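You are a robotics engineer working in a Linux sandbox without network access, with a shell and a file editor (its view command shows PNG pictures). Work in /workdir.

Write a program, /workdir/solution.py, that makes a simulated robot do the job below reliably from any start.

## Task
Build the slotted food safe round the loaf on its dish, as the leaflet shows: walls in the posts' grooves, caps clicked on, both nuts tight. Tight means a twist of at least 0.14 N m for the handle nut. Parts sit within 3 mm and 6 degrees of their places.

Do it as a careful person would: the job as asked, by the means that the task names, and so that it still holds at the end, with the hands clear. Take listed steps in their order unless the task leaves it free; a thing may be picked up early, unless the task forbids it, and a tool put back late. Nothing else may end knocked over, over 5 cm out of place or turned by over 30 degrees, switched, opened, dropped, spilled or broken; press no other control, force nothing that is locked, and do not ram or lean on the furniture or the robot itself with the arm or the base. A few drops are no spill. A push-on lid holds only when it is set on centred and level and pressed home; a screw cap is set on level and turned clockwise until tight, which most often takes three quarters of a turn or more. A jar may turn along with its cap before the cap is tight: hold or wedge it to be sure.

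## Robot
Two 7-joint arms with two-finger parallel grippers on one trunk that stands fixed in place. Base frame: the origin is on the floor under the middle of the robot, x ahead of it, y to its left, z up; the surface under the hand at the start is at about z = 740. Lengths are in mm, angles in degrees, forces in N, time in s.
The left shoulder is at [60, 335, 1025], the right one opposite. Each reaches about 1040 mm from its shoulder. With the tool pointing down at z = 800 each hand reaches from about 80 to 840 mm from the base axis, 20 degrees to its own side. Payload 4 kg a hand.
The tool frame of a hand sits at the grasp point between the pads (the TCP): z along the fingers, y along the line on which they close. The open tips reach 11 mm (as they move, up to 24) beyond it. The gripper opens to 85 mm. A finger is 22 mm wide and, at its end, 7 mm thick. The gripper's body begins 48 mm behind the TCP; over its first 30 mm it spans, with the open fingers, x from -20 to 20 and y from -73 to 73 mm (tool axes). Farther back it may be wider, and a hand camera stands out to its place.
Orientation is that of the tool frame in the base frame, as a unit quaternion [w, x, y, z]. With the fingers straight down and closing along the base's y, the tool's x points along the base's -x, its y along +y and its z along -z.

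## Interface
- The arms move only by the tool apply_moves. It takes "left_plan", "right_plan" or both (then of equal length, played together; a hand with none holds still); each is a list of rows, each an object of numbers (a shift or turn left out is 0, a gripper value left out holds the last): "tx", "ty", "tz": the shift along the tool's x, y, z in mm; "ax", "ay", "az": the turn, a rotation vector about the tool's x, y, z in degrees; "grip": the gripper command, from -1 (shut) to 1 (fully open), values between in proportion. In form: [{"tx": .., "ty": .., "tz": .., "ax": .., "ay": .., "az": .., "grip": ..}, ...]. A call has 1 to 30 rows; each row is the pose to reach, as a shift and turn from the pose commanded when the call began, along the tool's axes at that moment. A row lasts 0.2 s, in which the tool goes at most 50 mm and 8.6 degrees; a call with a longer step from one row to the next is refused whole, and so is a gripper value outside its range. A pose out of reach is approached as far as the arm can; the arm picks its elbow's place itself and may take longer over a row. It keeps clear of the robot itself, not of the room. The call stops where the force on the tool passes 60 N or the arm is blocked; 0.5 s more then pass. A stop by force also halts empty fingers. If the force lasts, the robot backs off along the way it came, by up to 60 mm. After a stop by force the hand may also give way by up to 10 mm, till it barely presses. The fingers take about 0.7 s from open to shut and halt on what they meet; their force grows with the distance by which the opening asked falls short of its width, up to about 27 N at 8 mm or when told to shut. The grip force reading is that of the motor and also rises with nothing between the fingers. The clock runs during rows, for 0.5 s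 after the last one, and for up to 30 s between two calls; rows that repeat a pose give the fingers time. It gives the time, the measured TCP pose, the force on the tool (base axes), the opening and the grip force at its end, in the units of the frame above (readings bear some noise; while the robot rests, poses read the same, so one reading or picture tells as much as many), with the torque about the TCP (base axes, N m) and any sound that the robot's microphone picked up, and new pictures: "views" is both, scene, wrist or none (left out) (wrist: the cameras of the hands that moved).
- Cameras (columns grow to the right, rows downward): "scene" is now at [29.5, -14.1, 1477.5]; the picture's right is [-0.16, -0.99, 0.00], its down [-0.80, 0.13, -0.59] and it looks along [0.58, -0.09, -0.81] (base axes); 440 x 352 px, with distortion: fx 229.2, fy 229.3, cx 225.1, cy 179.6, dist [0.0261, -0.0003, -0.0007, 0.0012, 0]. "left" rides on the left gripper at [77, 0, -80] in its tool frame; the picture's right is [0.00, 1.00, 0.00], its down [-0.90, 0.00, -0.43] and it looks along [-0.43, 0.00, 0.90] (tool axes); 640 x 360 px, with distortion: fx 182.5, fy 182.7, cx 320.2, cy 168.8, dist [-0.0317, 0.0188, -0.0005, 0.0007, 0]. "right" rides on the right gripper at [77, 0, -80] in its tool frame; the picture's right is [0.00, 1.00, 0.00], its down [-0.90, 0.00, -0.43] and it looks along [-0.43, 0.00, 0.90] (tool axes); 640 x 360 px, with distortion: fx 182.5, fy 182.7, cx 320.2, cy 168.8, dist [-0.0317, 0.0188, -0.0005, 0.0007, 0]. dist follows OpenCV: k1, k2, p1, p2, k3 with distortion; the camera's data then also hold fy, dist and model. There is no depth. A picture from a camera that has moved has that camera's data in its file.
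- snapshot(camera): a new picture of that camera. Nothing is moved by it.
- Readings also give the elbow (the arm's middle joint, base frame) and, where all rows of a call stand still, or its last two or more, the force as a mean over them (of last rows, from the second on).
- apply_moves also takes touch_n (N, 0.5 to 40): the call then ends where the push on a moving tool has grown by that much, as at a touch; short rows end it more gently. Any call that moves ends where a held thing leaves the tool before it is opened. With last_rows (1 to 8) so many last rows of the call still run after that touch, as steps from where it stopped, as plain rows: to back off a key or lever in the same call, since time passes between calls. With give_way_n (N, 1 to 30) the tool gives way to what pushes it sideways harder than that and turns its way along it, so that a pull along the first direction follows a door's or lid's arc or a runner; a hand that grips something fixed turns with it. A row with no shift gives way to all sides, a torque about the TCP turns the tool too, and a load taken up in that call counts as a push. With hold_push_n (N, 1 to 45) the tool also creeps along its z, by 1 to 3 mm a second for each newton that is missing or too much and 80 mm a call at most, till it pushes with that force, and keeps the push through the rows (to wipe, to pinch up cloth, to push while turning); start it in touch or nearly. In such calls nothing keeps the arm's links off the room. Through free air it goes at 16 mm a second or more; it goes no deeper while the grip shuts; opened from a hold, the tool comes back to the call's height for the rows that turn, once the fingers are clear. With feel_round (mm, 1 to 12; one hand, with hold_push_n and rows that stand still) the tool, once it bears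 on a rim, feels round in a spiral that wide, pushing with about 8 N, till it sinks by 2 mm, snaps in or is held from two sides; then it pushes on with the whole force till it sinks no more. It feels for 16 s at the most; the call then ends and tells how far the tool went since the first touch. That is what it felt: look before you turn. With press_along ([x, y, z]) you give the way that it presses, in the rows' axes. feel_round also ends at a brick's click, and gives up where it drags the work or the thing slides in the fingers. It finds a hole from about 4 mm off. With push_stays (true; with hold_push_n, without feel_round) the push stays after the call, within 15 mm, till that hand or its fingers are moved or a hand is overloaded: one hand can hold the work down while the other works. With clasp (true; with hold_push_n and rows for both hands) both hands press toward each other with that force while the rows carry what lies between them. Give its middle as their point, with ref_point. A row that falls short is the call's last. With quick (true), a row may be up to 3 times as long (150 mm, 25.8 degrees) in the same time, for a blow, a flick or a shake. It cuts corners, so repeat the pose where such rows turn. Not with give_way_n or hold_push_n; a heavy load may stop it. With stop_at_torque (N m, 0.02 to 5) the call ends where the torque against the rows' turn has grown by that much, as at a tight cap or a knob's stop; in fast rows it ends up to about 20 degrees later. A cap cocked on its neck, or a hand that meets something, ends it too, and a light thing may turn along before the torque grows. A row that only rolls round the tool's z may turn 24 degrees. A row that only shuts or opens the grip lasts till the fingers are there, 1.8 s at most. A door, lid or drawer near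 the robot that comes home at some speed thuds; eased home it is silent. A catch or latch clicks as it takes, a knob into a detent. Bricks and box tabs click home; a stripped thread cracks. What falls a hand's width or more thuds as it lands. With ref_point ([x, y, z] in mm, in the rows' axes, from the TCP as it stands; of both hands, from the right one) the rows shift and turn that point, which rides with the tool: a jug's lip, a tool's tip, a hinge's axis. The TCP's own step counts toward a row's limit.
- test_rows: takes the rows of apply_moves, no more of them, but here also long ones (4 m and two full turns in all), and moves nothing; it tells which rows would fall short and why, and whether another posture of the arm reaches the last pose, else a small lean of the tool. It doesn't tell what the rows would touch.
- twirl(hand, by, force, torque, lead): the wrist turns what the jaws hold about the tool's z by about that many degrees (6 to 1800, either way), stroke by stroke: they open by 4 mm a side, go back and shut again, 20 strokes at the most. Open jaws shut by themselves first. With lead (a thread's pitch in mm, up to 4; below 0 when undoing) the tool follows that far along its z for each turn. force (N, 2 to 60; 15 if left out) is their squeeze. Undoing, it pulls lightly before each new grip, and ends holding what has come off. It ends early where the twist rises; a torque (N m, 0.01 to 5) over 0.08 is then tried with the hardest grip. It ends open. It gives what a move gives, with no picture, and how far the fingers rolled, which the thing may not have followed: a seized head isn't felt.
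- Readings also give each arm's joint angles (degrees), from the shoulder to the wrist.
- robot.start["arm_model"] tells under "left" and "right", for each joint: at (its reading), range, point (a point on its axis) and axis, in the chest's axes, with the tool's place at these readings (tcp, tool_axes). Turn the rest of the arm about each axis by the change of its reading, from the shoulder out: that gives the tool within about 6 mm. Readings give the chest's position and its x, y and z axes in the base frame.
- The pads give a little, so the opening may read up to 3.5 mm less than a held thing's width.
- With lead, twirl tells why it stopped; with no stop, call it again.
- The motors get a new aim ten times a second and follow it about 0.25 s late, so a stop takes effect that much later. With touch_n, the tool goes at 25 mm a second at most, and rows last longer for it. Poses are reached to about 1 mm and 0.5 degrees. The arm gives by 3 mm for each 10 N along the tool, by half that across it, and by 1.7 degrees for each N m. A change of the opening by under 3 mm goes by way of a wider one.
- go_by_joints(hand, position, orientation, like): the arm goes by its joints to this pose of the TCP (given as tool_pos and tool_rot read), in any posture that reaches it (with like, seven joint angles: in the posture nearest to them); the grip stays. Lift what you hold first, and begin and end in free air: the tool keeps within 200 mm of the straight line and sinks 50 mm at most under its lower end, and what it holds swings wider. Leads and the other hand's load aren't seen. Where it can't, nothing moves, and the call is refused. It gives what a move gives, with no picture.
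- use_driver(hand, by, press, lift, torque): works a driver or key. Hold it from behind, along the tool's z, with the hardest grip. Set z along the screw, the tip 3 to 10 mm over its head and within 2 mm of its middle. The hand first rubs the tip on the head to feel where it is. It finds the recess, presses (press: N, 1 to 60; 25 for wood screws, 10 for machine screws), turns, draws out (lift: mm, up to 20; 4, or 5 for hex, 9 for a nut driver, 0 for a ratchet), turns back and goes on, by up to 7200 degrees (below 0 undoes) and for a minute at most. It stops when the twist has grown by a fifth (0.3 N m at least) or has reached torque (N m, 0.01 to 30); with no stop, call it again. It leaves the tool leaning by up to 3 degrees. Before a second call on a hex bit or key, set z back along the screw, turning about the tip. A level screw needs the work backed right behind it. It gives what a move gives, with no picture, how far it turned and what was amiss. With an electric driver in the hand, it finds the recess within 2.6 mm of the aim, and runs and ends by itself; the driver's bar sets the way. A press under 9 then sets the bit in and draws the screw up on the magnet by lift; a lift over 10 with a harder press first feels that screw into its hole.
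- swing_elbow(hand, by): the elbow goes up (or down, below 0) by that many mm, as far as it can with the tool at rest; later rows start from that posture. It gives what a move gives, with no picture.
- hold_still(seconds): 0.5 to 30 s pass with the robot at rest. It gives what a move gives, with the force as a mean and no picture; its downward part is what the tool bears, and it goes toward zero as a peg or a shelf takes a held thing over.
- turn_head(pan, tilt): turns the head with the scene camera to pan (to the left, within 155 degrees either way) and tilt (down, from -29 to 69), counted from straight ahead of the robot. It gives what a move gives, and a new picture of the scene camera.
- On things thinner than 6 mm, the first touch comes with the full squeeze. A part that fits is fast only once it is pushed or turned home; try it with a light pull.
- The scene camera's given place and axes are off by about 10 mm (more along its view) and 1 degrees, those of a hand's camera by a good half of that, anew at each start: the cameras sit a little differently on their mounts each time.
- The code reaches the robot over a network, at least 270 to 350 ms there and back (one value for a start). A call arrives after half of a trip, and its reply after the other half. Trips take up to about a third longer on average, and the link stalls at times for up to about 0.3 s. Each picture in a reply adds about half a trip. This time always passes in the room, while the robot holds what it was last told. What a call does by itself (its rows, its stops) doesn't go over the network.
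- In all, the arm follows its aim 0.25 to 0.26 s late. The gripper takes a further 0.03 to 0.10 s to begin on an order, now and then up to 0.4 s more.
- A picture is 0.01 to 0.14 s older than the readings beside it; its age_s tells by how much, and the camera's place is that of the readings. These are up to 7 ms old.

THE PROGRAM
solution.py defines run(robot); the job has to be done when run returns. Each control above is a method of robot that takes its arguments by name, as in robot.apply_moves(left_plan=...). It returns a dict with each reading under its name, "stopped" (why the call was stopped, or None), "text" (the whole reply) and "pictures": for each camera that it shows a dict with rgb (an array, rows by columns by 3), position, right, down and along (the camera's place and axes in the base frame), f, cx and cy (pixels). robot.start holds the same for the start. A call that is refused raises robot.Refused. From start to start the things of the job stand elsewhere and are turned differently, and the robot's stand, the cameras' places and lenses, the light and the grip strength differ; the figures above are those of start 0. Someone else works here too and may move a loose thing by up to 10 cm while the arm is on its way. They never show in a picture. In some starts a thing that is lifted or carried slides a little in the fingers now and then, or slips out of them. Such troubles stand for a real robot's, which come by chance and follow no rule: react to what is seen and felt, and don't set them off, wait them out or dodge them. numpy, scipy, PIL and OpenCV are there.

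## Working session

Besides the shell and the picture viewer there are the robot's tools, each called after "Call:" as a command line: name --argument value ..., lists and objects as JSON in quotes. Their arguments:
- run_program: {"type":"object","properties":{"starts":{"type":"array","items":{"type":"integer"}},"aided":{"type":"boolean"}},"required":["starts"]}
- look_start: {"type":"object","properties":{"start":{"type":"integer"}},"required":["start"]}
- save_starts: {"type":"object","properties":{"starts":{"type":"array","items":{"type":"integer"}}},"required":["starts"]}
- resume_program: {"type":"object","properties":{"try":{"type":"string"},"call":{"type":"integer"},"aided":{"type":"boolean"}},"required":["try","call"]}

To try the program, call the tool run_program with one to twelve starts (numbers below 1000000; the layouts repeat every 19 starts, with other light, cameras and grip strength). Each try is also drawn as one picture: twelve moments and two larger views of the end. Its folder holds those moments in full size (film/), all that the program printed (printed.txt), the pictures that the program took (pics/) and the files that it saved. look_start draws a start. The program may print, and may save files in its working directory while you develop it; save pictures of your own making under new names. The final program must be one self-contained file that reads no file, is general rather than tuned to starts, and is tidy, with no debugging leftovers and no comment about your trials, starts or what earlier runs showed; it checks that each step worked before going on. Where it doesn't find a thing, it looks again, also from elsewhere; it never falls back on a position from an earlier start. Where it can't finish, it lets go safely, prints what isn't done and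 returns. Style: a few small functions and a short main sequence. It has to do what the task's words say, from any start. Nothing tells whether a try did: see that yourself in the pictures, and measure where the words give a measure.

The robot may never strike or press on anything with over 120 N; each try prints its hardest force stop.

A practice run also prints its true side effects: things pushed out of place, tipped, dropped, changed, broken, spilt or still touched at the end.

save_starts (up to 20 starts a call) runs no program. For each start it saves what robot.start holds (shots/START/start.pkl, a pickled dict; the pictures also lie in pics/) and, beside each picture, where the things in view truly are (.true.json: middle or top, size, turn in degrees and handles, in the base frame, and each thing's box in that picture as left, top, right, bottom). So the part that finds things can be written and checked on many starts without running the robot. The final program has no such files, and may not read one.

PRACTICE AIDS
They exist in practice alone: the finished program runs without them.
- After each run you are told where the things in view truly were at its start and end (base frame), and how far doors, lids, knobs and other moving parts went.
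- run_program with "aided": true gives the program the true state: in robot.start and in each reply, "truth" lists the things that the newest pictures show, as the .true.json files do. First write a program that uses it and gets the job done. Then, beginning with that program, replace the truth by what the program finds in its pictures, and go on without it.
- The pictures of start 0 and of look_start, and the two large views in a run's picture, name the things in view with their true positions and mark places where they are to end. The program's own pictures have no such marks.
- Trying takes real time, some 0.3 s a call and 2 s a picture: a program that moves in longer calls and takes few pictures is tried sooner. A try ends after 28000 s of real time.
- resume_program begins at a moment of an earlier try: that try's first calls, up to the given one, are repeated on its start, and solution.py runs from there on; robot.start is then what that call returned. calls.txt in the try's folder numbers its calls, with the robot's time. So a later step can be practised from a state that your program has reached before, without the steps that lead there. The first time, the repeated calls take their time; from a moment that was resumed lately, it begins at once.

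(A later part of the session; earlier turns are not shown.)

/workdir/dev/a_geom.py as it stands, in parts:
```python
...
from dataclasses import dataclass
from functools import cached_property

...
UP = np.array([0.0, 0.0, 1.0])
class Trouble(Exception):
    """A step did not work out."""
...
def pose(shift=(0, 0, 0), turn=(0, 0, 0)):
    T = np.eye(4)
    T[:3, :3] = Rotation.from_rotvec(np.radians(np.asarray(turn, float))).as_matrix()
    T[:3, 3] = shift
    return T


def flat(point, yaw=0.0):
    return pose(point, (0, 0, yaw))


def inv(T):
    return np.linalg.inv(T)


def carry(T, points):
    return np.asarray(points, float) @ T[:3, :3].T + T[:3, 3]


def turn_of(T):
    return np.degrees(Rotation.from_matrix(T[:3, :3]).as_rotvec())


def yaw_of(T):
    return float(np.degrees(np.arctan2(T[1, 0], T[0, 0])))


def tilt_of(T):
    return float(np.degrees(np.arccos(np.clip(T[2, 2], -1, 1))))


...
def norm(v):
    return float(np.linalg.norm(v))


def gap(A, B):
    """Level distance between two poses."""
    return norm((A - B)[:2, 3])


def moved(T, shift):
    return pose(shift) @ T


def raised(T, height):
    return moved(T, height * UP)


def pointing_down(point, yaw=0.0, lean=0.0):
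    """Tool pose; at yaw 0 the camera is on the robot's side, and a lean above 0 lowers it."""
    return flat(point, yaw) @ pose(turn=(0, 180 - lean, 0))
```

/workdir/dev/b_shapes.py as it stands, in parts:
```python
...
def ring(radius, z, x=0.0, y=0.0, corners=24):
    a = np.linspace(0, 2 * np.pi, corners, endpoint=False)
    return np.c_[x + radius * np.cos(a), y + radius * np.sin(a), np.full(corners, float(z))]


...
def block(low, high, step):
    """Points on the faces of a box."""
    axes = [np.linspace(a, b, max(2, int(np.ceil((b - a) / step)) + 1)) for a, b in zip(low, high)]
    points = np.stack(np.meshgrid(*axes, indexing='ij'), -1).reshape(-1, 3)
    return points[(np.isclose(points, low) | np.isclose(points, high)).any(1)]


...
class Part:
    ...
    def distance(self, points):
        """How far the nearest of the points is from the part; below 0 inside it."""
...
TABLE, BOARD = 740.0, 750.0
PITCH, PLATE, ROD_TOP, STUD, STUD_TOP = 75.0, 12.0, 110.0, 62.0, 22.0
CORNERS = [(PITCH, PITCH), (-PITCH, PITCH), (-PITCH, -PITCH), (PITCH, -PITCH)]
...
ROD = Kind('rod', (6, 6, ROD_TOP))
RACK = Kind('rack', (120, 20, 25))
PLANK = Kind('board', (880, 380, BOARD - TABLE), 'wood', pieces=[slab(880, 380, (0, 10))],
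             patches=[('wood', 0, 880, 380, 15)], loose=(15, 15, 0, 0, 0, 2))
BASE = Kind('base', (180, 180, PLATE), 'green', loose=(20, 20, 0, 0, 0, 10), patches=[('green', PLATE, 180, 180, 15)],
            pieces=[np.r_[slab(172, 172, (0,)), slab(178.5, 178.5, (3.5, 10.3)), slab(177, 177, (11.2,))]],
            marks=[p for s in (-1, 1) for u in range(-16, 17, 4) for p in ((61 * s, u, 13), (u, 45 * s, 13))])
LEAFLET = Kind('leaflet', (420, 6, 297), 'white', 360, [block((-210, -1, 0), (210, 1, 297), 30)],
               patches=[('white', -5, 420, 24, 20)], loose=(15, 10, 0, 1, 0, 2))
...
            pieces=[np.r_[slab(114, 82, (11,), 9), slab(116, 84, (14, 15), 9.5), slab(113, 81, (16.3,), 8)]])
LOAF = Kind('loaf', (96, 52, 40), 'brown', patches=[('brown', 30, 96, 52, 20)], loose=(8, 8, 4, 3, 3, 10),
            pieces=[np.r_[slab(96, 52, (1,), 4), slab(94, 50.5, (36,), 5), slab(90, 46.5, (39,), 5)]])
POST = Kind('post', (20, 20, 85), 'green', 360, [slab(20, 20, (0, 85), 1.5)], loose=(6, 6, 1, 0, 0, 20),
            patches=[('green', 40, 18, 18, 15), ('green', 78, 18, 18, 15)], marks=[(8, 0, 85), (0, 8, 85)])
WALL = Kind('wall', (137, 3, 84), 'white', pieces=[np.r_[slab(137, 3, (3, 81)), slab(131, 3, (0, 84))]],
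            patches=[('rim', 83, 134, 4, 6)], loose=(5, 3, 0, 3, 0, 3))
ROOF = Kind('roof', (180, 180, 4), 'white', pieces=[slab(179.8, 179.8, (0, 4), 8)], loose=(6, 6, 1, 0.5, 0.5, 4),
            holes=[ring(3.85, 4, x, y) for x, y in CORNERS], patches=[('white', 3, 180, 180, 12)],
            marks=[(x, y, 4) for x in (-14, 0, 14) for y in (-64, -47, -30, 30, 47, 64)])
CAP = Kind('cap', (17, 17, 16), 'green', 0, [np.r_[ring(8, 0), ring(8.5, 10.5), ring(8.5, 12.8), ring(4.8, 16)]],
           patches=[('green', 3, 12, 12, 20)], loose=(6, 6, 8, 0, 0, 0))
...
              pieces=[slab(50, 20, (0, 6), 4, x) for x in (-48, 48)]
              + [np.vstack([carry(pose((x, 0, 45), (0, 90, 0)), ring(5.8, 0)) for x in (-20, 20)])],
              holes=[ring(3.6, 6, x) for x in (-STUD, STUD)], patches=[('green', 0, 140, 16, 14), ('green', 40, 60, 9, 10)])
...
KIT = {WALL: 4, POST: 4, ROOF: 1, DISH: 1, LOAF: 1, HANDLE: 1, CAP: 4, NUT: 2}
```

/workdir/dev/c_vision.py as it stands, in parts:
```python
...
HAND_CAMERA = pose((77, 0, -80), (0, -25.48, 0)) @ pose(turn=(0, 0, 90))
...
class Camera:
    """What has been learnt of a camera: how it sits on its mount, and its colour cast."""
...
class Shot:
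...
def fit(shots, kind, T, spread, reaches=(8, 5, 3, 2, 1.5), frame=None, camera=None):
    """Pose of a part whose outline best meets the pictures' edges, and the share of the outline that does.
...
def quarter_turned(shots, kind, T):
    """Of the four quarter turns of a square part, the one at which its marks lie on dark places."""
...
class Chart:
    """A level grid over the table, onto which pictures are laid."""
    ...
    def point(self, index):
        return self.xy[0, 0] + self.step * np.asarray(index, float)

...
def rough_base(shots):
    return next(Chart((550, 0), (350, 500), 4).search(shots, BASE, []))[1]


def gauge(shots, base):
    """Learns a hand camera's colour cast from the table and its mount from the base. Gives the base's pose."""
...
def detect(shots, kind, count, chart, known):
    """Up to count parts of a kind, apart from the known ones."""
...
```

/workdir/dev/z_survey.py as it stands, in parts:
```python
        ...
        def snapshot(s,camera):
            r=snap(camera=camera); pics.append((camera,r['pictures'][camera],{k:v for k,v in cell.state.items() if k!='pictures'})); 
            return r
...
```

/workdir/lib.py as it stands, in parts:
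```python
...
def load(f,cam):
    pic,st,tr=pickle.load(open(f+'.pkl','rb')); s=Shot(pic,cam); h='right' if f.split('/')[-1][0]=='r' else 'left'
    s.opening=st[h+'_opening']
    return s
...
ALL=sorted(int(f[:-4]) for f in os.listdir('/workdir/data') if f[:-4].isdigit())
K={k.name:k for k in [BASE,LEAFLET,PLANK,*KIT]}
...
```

```bash
cd /workdir && cat > dev/e_arm.py <<'E'

# ---------------------------------------------------------------- the arms

UPPER, FORE, WRIST, FAR, NEAR = 420.8, 314.3, 309.0, 722.0, 265.0


def tip(opening):
    """How far the fingertips reach beyond the TCP."""
    return float(np.sqrt(61.6 ** 2 - (min(opening, 85) / 2 - 4.8) ** 2) - 37.3)


@cache
def hand_points(opening):
    """Points on the hand's skin, in the tool frame."""
    w, e = opening / 2, tip(opening)
    finger = np.r_[block((-7.9, w, e - 1), (7.9, w + 6.5, e), 8), block((-11, w, e - 38), (11, w + 6.5, e - 3), 8),
                   block((-8, w + 7, e - 40), (8, w + 12.5, e - 11), 8), block((-13, w, e - 62), (13, w + 33, e - 42), 12)]
    return np.r_[finger, finger * (1, -1, 1), block((-20, -73, -80), (20, 73, -52), 15),
                 block((50, -25, -110), (105, 25, -62), 13), np.vstack([ring(46, -z, corners=12) for z in range(75, 360, 25)])]


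def line(a, b, step=45.0, twist=0.0):
    """Poses from a to b, one a row. twist is the turn about the upright on the way, which may pass half a turn."""
    rest = turn_of(inv(flat((0, 0, 0), twist) @ a) @ b)
    rows = int(max(1, np.ceil(norm(b[:3, 3] - a[:3, 3]) / step), np.ceil((abs(twist) + norm(rest)) / 8)))
    poses = [flat((0, 0, 0), twist * f) @ a @ pose(turn=rest * f) for f in np.arange(1, rows + 1) / rows]
    for i, T in enumerate(poses):
        T[:3, 3] = a[:3, 3] + (b - a)[:3, 3] * (i + 1) / rows
    return poses


class Arm:
    def __init__(self, cell, side):
        start = cell.robot.start
        self.cell, self.side, self.sign = cell, side, 1 if side == 'left' else -1
        self.shoulder = np.add(start['chest position'], start['arm_model'][side]['point'][1])
        self.home = pointing_down((330, 600 * self.sign, 1030), 100 * self.sign)
        self.camera, self.bias = Camera(), np.zeros(3)
        self.base = None            # the base of the safe, as this arm's camera sees it
        self.held, self.in_hand = None, None

    def read(self, name):
        return np.array(self.cell.state[f'{self.side}_{name}'], float)

    @property
    def tool(self):
        T = pose(self.read('tool_pos') + self.bias)
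        T[:3, :3] = Rotation.from_quat(np.roll(self.read('tool_rot'), -1)).as_matrix()
        return T

    @property
    def opening(self):
        return float(self.read('opening'))

    def stretch(self, T):
        """From the shoulder to the wrist."""
        return carry(T, -WRIST * UP) - self.shoulder

    def wrist(self, T):
        """With the elbow up: how far the wrist is swivelled and bent, and its roll, which cannot pass 0."""
        v, (_, y, z) = self.stretch(T), T[:3, :3].T
        span, side = norm(v), np.array([-v[1], v[0], 0]) / norm(v[:2])
        dip = np.arccos(np.clip((FORE ** 2 + span ** 2 - UPPER ** 2) / (2 * FORE * span), -1, 1))
        forearm = (v * np.cos(dip) + np.cross(side, v) * np.sin(dip)) / span
        axis = np.cross(forearm, z)
        return between(axis, side), between(forearm, z), np.degrees(np.arctan2(np.cross(y, axis) @ z, axis @ y)) % 360

    def twist(self, T):
        """The tool's yaw, counted so that it runs without a jump over the range of the last joint."""
        x, y, _ = self.stretch(T)
        return np.degrees(np.arctan2(y, x)) + self.wrist(T)[2]

    def strain(self, T):
        """0 for an easy pose, 1 at the limit of what the arm can do."""
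        span, (swivel, bend, roll) = norm(self.stretch(T)), self.wrist(T)
        return 1 + max(-1, (span - FAR) / 70, (NEAR - span) / 50, (swivel - 85) / 30, (bend - 110) / 10, (25 - bend) / 20,
                       (abs(roll - 180) - 158) / 25)

    def within_reach(self, T):
        """The pose, shifted level toward or away from the shoulder as far as needed."""
        v = self.stretch(T)
        low, high = np.sqrt(np.maximum(np.square([NEAR, FAR]) - v[2] ** 2, 0))
        return moved(T, np.r_[v[:2] * (np.clip(norm(v[:2]), low, high) / norm(v[:2]) - 1), 0])

    def rows(self, steps, opening=None, **options):
        """One call, with its rows given as steps in the tool frame. Tells whether it was stopped."""
        plan = [dict(zip(('tx', 'ty', 'tz', 'ax', 'ay', 'az'), map(float, np.r_[T[:3, 3], turn_of(T)]))) for T in steps]
        if opening is not None:
            plan = [dict(row, grip=float(np.clip(opening / 42.6 - 1, -1, 1))) for row in plan]
        self.cell.state = self.cell.robot.apply_moves(**{f'{self.side}_plan': plan}, **options)
        return bool(self.cell.state['stopped'])

    def jaws(self, opening):
        self.rows([np.eye(4)], opening)

    def follow(self, poses, opening=None, **options):
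        """Goes through poses of the base frame. Tells whether it was stopped."""
        while poses:
            here = inv(self.tool)
            steps = list(itertools.takewhile(lambda T: norm(turn_of(T)) < 165, (here @ T for T in poses[:30])))
            lead = line(np.eye(4), steps[0], 49)[:-1]
            steps = (lead + steps)[:30]
            poses = poses[len(steps) - len(lead):]
            if self.rows(steps, opening, **options):
                return True
        return False

    def go(self, goal, step=20.0, opening=None, **options):
        """Goes straight to the goal. Tells whether it was stopped."""
        return self.follow(line(self.tool, goal, step), opening, **options)

    def look(self):
        shot = Shot(self.cell.robot.snapshot(camera=self.side)['pictures'][self.side], self.camera)
        self.bias += 0.2 * (shot.tool - self.tool)[:3, 3]
        return shot

    def skin(self, opening):
        """Points on the hand and on what it holds, in the tool frame."""
        points = hand_points(round(opening))
        if self.held:
            half = np.divide(self.held.kind.size, 2)
            points = np.r_[points, carry(self.in_hand, block(half * (-1, -1, 0), half * (1, 1, 2), 12))]
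        return points

    def route(self, goal, opening):
        """Up, across and down to the goal, as low as leaves room all the way across."""
        start, skin, best = self.tool, self.skin(max(opening or 0, self.opening)), None
        twist = self.twist(goal) - self.twist(start)
        ends = min(self.cell.room([T], skin) for T in (start, goal))
        for height in max(start[2, 3], goal[2, 3]) + np.arange(0, 300, 20):
            a, b = (raised(T, height - T[2, 3]) for T in (start, goal))
            a, b = (T if np.allclose(T, end) else self.within_reach(T) for T, end in ((a, start), (b, goal)))
            across = [self.within_reach(T) for T in line(a, b, 15, twist)[:-1]] + [b]
            room = min(self.cell.room([a] + across, skin), self.cell.room(line(start, a, 15) + line(b, goal, 15), skin) + 30 - ends)
            if best is None or room > best[0] + 1:
                best = room, [start, a] + [self.within_reach(T) for T in line(a, b, 40, twist)[:-1]] + [b, b, goal]
            if room >= 25:
                break
        return [a] * 0 + [T for a, b in zip(best[1], best[1][1:]) for T in line(a, b)]

    def travel(self, goal, opening=None):
        self.cell.other(self).park()
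        if self.follow(self.route(goal, opening) + [goal], opening) or norm((self.tool - goal)[:3, 3]) > 8:
            raise Trouble(f'the {self.side} hand did not get through: {self.cell.state["stopped"]}')

    def park(self):
        if gap(self.tool, self.home) > 30:
            self.follow(self.route(self.home, None))

    def unwind(self):
        """Goes home by the joints, into the posture with the elbow up."""
        try:
            self.cell.state = self.cell.robot.go_by_joints(
                hand=self.side, position=self.home[:3, 3].tolist(), like=[-45, 15, -10, 95, 0, 70, 120],
                orientation=np.roll(Rotation.from_matrix(self.home[:3, :3]).as_quat(), 1).tolist())
        except self.cell.robot.Refused:
            self.park()

E
sed -i 's/return \[a\] \* 0 + \[T for/return [T for/' dev/e_arm.py
python3 - <<'E'
s=open('/workdir/dev/a_geom.py').read()
s=s.replace("from functools import cached_property","from functools import cache, cached_property")
s=s.replace("def gap(A, B):",'''def between(a, b):
    return float(np.degrees(np.arccos(np.clip(a @ b / (norm(a) * norm(b) + 1e-12), -1, 1))))


def gap(A, B):''')
s=s.replace("    return float(np.degrees(np.arccos(np.clip(T[2, 2], -1, 1))))","    return between(T[:3, 2], UP)")
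open('/workdir/dev/a_geom.py','w').write(s)
E
cat > dev/f_cell.py <<'E'

# ---------------------------------------------------------------- the work place

class Cell:
    def __init__(self, robot):
        self.robot, self.state = robot, robot.start
        self.arms = [Arm(self, 'right'), Arm(self, 'left')]
        self.parts, self.board, self.base = [], None, None

    def other(self, arm):
        return self.arms[arm is self.arms[0]]

    def loose(self, kind):
        return [part for part in self.parts if part.kind is kind and not part.fitted]

    def near(self, cloud, within, but=()):
        """The distances from the points to the things that may be within so much of them."""
        low, high, held = cloud.min(0), cloud.max(0), [arm.held for arm in self.arms]
        return [part.distance(cloud) for part in self.parts if part not in but and part not in held
                and norm(part.at[:3, 3] - np.clip(part.at[:3, 3], low, high)) < norm(part.kind.size * np.array([0.5, 0.5, 1])) + within]

    def room(self, poses, points, but=()):
        """The least distance from points riding on these poses to anything that stands about."""
        cloud = np.concatenate([carry(T, points) for T in poses])
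        return min([60.0, cloud[:, 2].min() - BOARD] + self.near(cloud, 60, but))

    def ground(self, point):
        """The height of the surface under a point."""
        return BOARD if self.board.distance(np.array([[*point[:2], BOARD - 5]])) < 0 else TABLE

    def views(self, arm, centre):
        """Pictures of the arm's half of the table, from high and low and from opposite sides."""
        shots = []
        for x, y, z, yaw in ((-200, 330, 1130, 30), (-200, 110, 1130, 15), (-80, 20, 1020, 15), (-10, 10, 1010, 100),
                             (100, 130, 1130, 180), (100, 380, 1130, 180)):
            T = pointing_down((centre[0] + x, centre[1] + y * arm.sign, z), yaw * arm.sign) @ pose(-HAND_CAMERA[:3, 3])
            arm.travel(arm.within_reach(T), 85)
            shots.append(arm.look())
        return shots

    def survey(self):
        rough = rough_base([Shot(picture, Camera()) for picture in self.state['pictures'].values()])
        for arm in self.arms[::-1]:
            arm.unwind()
        self.take_stock(rough, [self.views(arm, rough[:2, 3]) for arm in self.arms])

    def take_stock(self, rough, series):
        shots = sum(series, [])
        for arm, own in zip(self.arms, series):
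            arm.base = gauge(own, rough)
        self.base = quarter_turned(shots, BASE, self.arms[0].base)
        for arm in self.arms:
            arm.base = arm.base @ flat((0, 0, 0), 90 * round(yaw_of(inv(arm.base) @ self.base) / 90))
        centre = self.base[:2, 3]
        self.parts = [Part(BASE, self.base, True)] + [Part(ROD, self.base @ flat((x, y, 0)), True) for x, y in CORNERS]
        self.board, = detect(shots, PLANK, 1, Chart(centre, (400, 650), 5), self.parts)
        self.parts += detect(shots, LEAFLET, 1, Chart(centre + (200, 0), (130, 550), 2), self.parts)
        for kind, count in KIT.items():
            self.parts += detect(shots, kind, count, Chart(centre - (20, 0), (320, 600), 2), self.parts)
        self.parts += [Part(RACK, flat(wall.at[:3, 3], yaw_of(wall.at)), True) for wall in self.loose(WALL)]

E
cat > dev/g_plan.py <<'E'

# ---------------------------------------------------------------- choosing hand and grip

@dataclass(eq=False)
class Grip:
    tool: np.ndarray                # in the part's frame
    width: float
    cost: float

    @property
    def gape(self):
        return self.width + (18 if self.width > 40 else 13)


def grip_set(point, width, depth, turns, leans=(0,), frame=np.eye(4)):
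    """Grips from above on a point, with the tips so much past it, for the part's turns and both sides of the camera."""
    return [Grip(flat((0, 0, 0), turn) @ pose(point) @ frame @ pointing_down((0, 0, 0), yaw, lean) @ pose((0, 0, depth - tip(width))),
                 width, abs(lean) / 25) for turn in turns for yaw in (0, 180) for lean in leans]


LEANS = (0, -10, 10, -20, 20, -30)
GRIPS = {DISH: grip_set((0, 39.5, 11), 4, 5, (0, 180), (0, -10, 10)),
         LOAF: grip_set((0, 0, 26), 52, 9, (0,), LEANS),
         POST: grip_set((0, 0, 70), 20, 15, (0, 90), LEANS),
         WALL: grip_set((0, 0, 73), 3, 13, (0,), LEANS),
         ROOF: grip_set((0, 0, 11), 14, 4.5, (0,), (0, -10, 10)),
         CAP: grip_set((0, 0, 9), 17, 5, range(0, 180, 15), (0, -12)),
         HANDLE: grip_set((0, 0, 45), 12, 11, (0,), LEANS),
         NUT: grip_set((0, 0, 7), 20.5, 4.5, range(0, 180, 15))}
ENTRY = {DISH: 4, LOAF: 14, POST: ROD_TOP - PLATE, WALL: 85, ROOF: 13, CAP: 9, HANDLE: 18, NUT: 12}


def crowding(cell, T, grip, but):
    """How tight it is for the open hand at a pose and on its way up from there; infinite where it does not fit."""
    cloud = np.concatenate([carry(raised(T, height), hand_points(round(grip.gape))) for height in (0, 12, 25, 45)])
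    distances = np.array(cell.near(cloud, 15, but) + [15])
    if min(distances.min(), cloud[:, 2].min() - TABLE, cell.board.distance(cloud)) < 1:
        return np.inf
    return (np.maximum(1 - distances / 15, 0) ** 2).sum() * 2


def efforts(cell, part, at, grips, lift):
    """What it costs each arm (rows) to hold the part at a pose and above it with each grip (columns)."""
    table = np.full((2, len(grips)), np.inf)
    for j, grip in enumerate(grips):
        T = at @ grip.tool
        strains = np.array([max(arm.strain(T), arm.strain(raised(T, lift))) for arm in cell.arms])
        if strains.min() < 1 and T[2, 2] < -0.45:
            table[:, j] = np.where(strains < 1, 2 * strains ** 2, np.inf) + crowding(cell, T, grip, [part]) + grip.cost / 2
    return table


@dataclass
class Move:
    cost: float
    part: Part
    arm: Arm
    grip: Grip
    goal: np.ndarray


def best_move(cell, part, grips, taking, goals, puttings):
    total = taking + np.array(puttings)
    g, a, j = np.unravel_index(total.argmin(), total.shape)
    return Move(total.min(), part, cell.arms[a], grips[j], goals[g])


def direct_move(cell, kind, places):
    """The move of a part to a place of the safe (in its frame) that leaves the others a way too."""
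    parts, grips = cell.loose(kind), GRIPS[kind]
    takings = [efforts(cell, part, part.at, grips, 45) for part in parts]
    moves = []
    for place in places:
        goals = [place @ flat((0, 0, 0), turn) for turn in np.arange(0, 360, kind.period or 15)]
        puttings = [efforts(cell, None, cell.base @ goal, grips, ENTRY[kind] + 15) for goal in goals]
        moves.append([best_move(cell, part, grips, taking, goals, puttings) for part, taking in zip(parts, takings)])
    pairs = zip(*linear_sum_assignment([[min(move.cost, 99) for move in row] for row in moves]))
    return min((moves[i][j] for i, j in pairs), key=lambda move: move.cost + 0.3 * (gap(move.arm.tool, move.arm.home) < 30))

E
cat > dev/t12.py <<'E'
exec(open('/workdir/lib.py').read())
import sys,time
class R: pass
def make(n):
    r=R(); r.start=pickle.load(open(f'/workdir/shots/{n}/start.pkl','rb')); cell=Cell(r)
    d=[Part(K[a],b) for a,b in pickle.load(open(f'/workdir/data/det{n}.pk','rb'))]
    cell.board=d.pop(); cell.base=d[0].at; d[0].fitted=True
    cell.parts=d+[Part(ROD, cell.base @ flat((x, y, 0)), True) for x, y in CORNERS]
    cell.parts += [Part(RACK, flat(wall.at[:3, 3], yaw_of(wall.at)), True) for wall in cell.loose(WALL)]
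    for p in cell.parts:
        if p.kind in (CAP,NUT): p.at=flat((*p.at[:2,3],cell.ground(p.at[:3,3])))
    return cell
PLACES={DISH:[flat((0,0,PLATE))],LOAF:[flat((0,0,PLATE+3))],POST:[flat((x,y,PLATE),180+90*i) for i,(x,y) in enumerate(CORNERS)],
 WALL:[flat((0,0,0),90*i)@flat((0,PITCH,PLATE)) for i in range(4)],ROOF:[flat((0,0,PLATE+85))],CAP:[flat((x,y,PLATE+89)) for x,y in CORNERS],
 HANDLE:[flat((0,0,PLATE+89))],NUT:[flat((x,0,PLATE+95)) for x in (-STUD,STUD)]}
if __name__=='__main__':
  for n in map(int,sys.argv[1:]) if sys.argv[1:] else ALL[:-1]:
    cell=make(n); t=time.time(); print(n,end=': ')
    for kind,places in PLACES.items():
        places=list(places); print(kind.name,end=' ')
        while places:
            m=direct_move(cell,kind,places)
            print(f'{m.arm.side[0]}{m.cost:.1f}'+('*' if m.grip.cost else ''),end=' ')
            m.part.at=cell.base@m.goal; m.part.fitted=True
            places=[p for p in places if gap(p,m.goal)>1]
    print(round(time.time()-t),flush=True)
E
timeout 550 python3 dev/t12.py 0 4
```

```text
0: dish r1.9* loaf r1.2* post r0.0 r0.1 r0.5* r0.6* wall r0.0 r0.3 r0.5* r1.1* roof r0.0 cap r1.5 l1.7 r3.2 rinf handle l1.9* nut r2.3 rinf 35
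4: dish l1.2 loaf l1.2* post l0.0 r0.0 l0.1 r0.2 wall l0.3 r0.4* r0.7* l0.7 roof r0.7 cap r1.5 r1.5 l3.1 r4.1 handle l0.0 nut rinf rinf 42
```

```bash
cd /workdir && ls dev runs | head -80 && wc -l dev/*.py lib.py && cat dev/a_geom.py dev/b_shapes.py
```

```text
dev:
a_geom.py
b_shapes.py
c_vision.py
cal0.py
col.py
e1.py
e2.py
e3.py
e_arm.py
f_cell.py
g_plan.py
m1.py
shapefit.py
t1.py
t10.py
t11.py
t12.py
t2.py
t3.py
t4.py
t5.py
t6.py
t7.py
t8.py
t9.py
x0.py
z_survey.py

runs:
002_start1
003_start7
005_start18
006_start18
007_start0
007_start4
008_start1
008_start10
008_start11
008_start2
008_start3
008_start5
008_start6
008_start8
008_start9
009_start2
009_start32
009_start42
010_start12
010_start14
010_start15
010_start16
010_start17
010_start18
010_start7
010_start9
   79 dev/a_geom.py
   88 dev/b_shapes.py
  276 dev/c_vision.py
   55 dev/cal0.py
   15 dev/col.py
   20 dev/e1.py
   50 dev/e2.py
   38 dev/e3.py
  158 dev/e_arm.py
   61 dev/f_cell.py
   79 dev/g_plan.py
    8 dev/m1.py
   35 dev/shapefit.py
    9 dev/t1.py
   14 dev/t10.py
   32 dev/t11.py
   26 dev/t12.py
   20 dev/t2.py
   31 dev/t3.py
   14 dev/t4.py
   37 dev/t5.py
   27 dev/t6.py
   20 dev/t7.py
   27 dev/t8.py
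   13 dev/t9.py
   37 dev/x0.py
   16 dev/z_survey.py
   40 lib.py
 1325 total
"""Builds the slotted food safe round the loaf, in the order of the leaflet."""
import itertools
from dataclasses import dataclass
from functools import cache, cached_property

import cv2
import numpy as np
from scipy.optimize import least_squares, linear_sum_assignment
from scipy.spatial.transform import Rotation

UP = np.array([0.0, 0.0, 1.0])


class Trouble(Exception):
    """A step did not work out."""


# ---------------------------------------------------------------- poses (4 x 4 matrices; mm and degrees)

def pose(shift=(0, 0, 0), turn=(0, 0, 0)):
    T = np.eye(4)
    T[:3, :3] = Rotation.from_rotvec(np.radians(np.asarray(turn, float))).as_matrix()
    T[:3, 3] = shift
    return T


def flat(point, yaw=0.0):
    return pose(point, (0, 0, yaw))


def inv(T):
    return np.linalg.inv(T)


def carry(T, points):
    return np.asarray(points, float) @ T[:3, :3].T + T[:3, 3]


def turn_of(T):
    return np.degrees(Rotation.from_matrix(T[:3, :3]).as_rotvec())


def yaw_of(T):
    return float(np.degrees(np.arctan2(T[1, 0], T[0, 0])))


def tilt_of(T):
    return between(T[:3, 2], UP)


def wrap(angle, period=360.0):
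    return (angle + period / 2) % period - period / 2


def norm(v):
    return float(np.linalg.norm(v))


def between(a, b):
    return float(np.degrees(np.arccos(np.clip(a @ b / (norm(a) * norm(b) + 1e-12), -1, 1))))


def gap(A, B):
    """Level distance between two poses."""
    return norm((A - B)[:2, 3])


def moved(T, shift):
    return pose(shift) @ T


def raised(T, height):
    return moved(T, height * UP)


def pointing_down(point, yaw=0.0, lean=0.0):
    """Tool pose; at yaw 0 the camera is on the robot's side, and a lean above 0 lowers it."""
    return flat(point, yaw) @ pose(turn=(0, 180 - lean, 0))


# ---------------------------------------------------------------- the parts (origin in the middle of the underside)

def ring(radius, z, x=0.0, y=0.0, corners=24):
    a = np.linspace(0, 2 * np.pi, corners, endpoint=False)
    return np.c_[x + radius * np.cos(a), y + radius * np.sin(a), np.full(corners, float(z))]


def slab(length, width, levels, radius=0.0, x=0.0):
    """Corners of a block with rounded upright edges."""
    a = np.radians(np.linspace(0, 90, 5 if radius else 1))
    arc = np.c_[length / 2 - radius + radius * np.cos(a), width / 2 - radius + radius * np.sin(a)]
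    return np.array([(x + sx * u, sy * v, z) for u, v in arc for sx in (1, -1) for sy in (1, -1) for z in levels])


def block(low, high, step):
    """Points on the faces of a box."""
    axes = [np.linspace(a, b, max(2, int(np.ceil((b - a) / step)) + 1)) for a, b in zip(low, high)]
    points = np.stack(np.meshgrid(*axes, indexing='ij'), -1).reshape(-1, 3)
    return points[(np.isclose(points, low) | np.isclose(points, high)).any(1)]


@dataclass(eq=False)
class Kind:
    """A sort of part."""
    name: str
    size: tuple
    colour: str = ''
    period: float = 180             # the turn after which it looks the same
    pieces: list = ()               # convex pieces that make its outline
    holes: list = ()
    patches: list = ()              # level patches that give it away: colour, height, length, width, free rim
    marks: list = ()                # dark places that tell its quarter turns apart
    loose: tuple = ()               # how far a rough find may be off, along and about its axes
    boxes: list = ()                # the room that it takes, where that is less than its size


@dataclass(eq=False)
class Part:
    kind: Kind
    at: np.ndarray
    fitted: bool = False

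    def distance(self, points):
        """How far the nearest of the points is from the part; below 0 inside it."""
        local, least = carry(inv(self.at), points), np.inf
        for size in self.kind.boxes or [self.kind.size]:
            half = np.divide(size, 2)
            over = np.abs(local - half * UP) - half
            least = min(least, (np.linalg.norm(np.maximum(over, 0), axis=-1) + np.minimum(over.max(-1), 0)).min())
        return least


TABLE, BOARD = 740.0, 750.0
PITCH, PLATE, ROD_TOP, STUD, STUD_TOP = 75.0, 12.0, 110.0, 62.0, 22.0
CORNERS = [(PITCH, PITCH), (-PITCH, PITCH), (-PITCH, -PITCH), (PITCH, -PITCH)]

PADS = Kind('pads', (22, 98, 37.5), 'dark',
            pieces=[np.r_[slab(22, 6.5, (-26.1, 8.3)), slab(15.8, 6.5, (11.4,))] + (0, y, 0) for y in (-45.95, 45.95)])
ROD = Kind('rod', (6, 6, ROD_TOP))
RACK = Kind('rack', (120, 20, 25))
PLANK = Kind('board', (880, 380, BOARD - TABLE), 'wood', pieces=[slab(880, 380, (0, 10))],
             patches=[('wood', 0, 880, 380, 15)], loose=(15, 15, 0, 0, 0, 2))
BASE = Kind('base', (180, 180, PLATE), 'green', loose=(20, 20, 0, 0, 0, 10), patches=[('green', PLATE, 180, 180, 15)],
            pieces=[np.r_[slab(172, 172, (0,)), slab(178.5, 178.5, (3.5, 10.3)), slab(177, 177, (11.2,))]],
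            marks=[p for s in (-1, 1) for u in range(-16, 17, 4) for p in ((61 * s, u, 13), (u, 45 * s, 13))])
LEAFLET = Kind('leaflet', (420, 6, 297), 'white', 360, [block((-210, -1, 0), (210, 1, 297), 30)],
               patches=[('white', -5, 420, 24, 20)], loose=(15, 10, 0, 1, 0, 2))
DISH = Kind('dish', (116, 84, 16), 'white', patches=[('white', 12, 116, 84, 12)], loose=(8, 8, 3, 0, 0, 6),
            pieces=[np.r_[slab(114, 82, (11,), 9), slab(116, 84, (14, 15), 9.5), slab(113, 81, (16.3,), 8)]])
LOAF = Kind('loaf', (96, 52, 40), 'brown', patches=[('brown', 30, 96, 52, 20)], loose=(8, 8, 4, 3, 3, 10),
            pieces=[np.r_[slab(96, 52, (1,), 4), slab(94, 50.5, (36,), 5), slab(90, 46.5, (39,), 5)]])
POST = Kind('post', (20, 20, 85), 'green', 360, [slab(20, 20, (0, 85), 1.5)], loose=(6, 6, 1, 0, 0, 20),
            patches=[('green', 40, 18, 18, 15), ('green', 78, 18, 18, 15)], marks=[(8, 0, 85), (0, 8, 85)])
WALL = Kind('wall', (137, 3, 84), 'white', pieces=[np.r_[slab(137, 3, (3, 81)), slab(131, 3, (0, 84))]],
            patches=[('rim', 83, 134, 4, 6)], loose=(5, 3, 0, 3, 0, 3))
ROOF = Kind('roof', (180, 180, 4), 'white', pieces=[slab(179.8, 179.8, (0, 4), 8)], loose=(6, 6, 1, 0.5, 0.5, 4),
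            holes=[ring(3.85, 4, x, y) for x, y in CORNERS], patches=[('white', 3, 180, 180, 12)],
            marks=[(x, y, 4) for x in (-14, 0, 14) for y in (-64, -47, -30, 30, 47, 64)])
CAP = Kind('cap', (17, 17, 16), 'green', 0, [np.r_[ring(8, 0), ring(8.5, 10.5), ring(8.5, 12.8), ring(4.8, 16)]],
           patches=[('green', 3, 12, 12, 20)], loose=(6, 6, 8, 0, 0, 0))
HANDLE = Kind('handle', (146, 20, 52), 'green', loose=(8, 6, 8, 2, 5, 5), boxes=[(146, 20, 6), (74, 12, 51)],
              pieces=[slab(50, 20, (0, 6), 4, x) for x in (-48, 48)]
              + [np.vstack([carry(pose((x, 0, 45), (0, 90, 0)), ring(5.8, 0)) for x in (-20, 20)])],
              holes=[ring(3.6, 6, x) for x in (-STUD, STUD)], patches=[('green', 0, 140, 16, 14), ('green', 40, 60, 9, 10)])
NUT = Kind('nut', (21, 21, 12), 'yellow', 0, [np.r_[ring(10.4, 0), ring(10.4, 12)]],
           [ring(3, 12)], [('yellow', 1, 16, 16, 20)], loose=(6, 6, 8, 0, 0, 0))
KIT = {WALL: 4, POST: 4, ROOF: 1, DISH: 1, LOAF: 1, HANDLE: 1, CAP: 4, NUT: 2}
```

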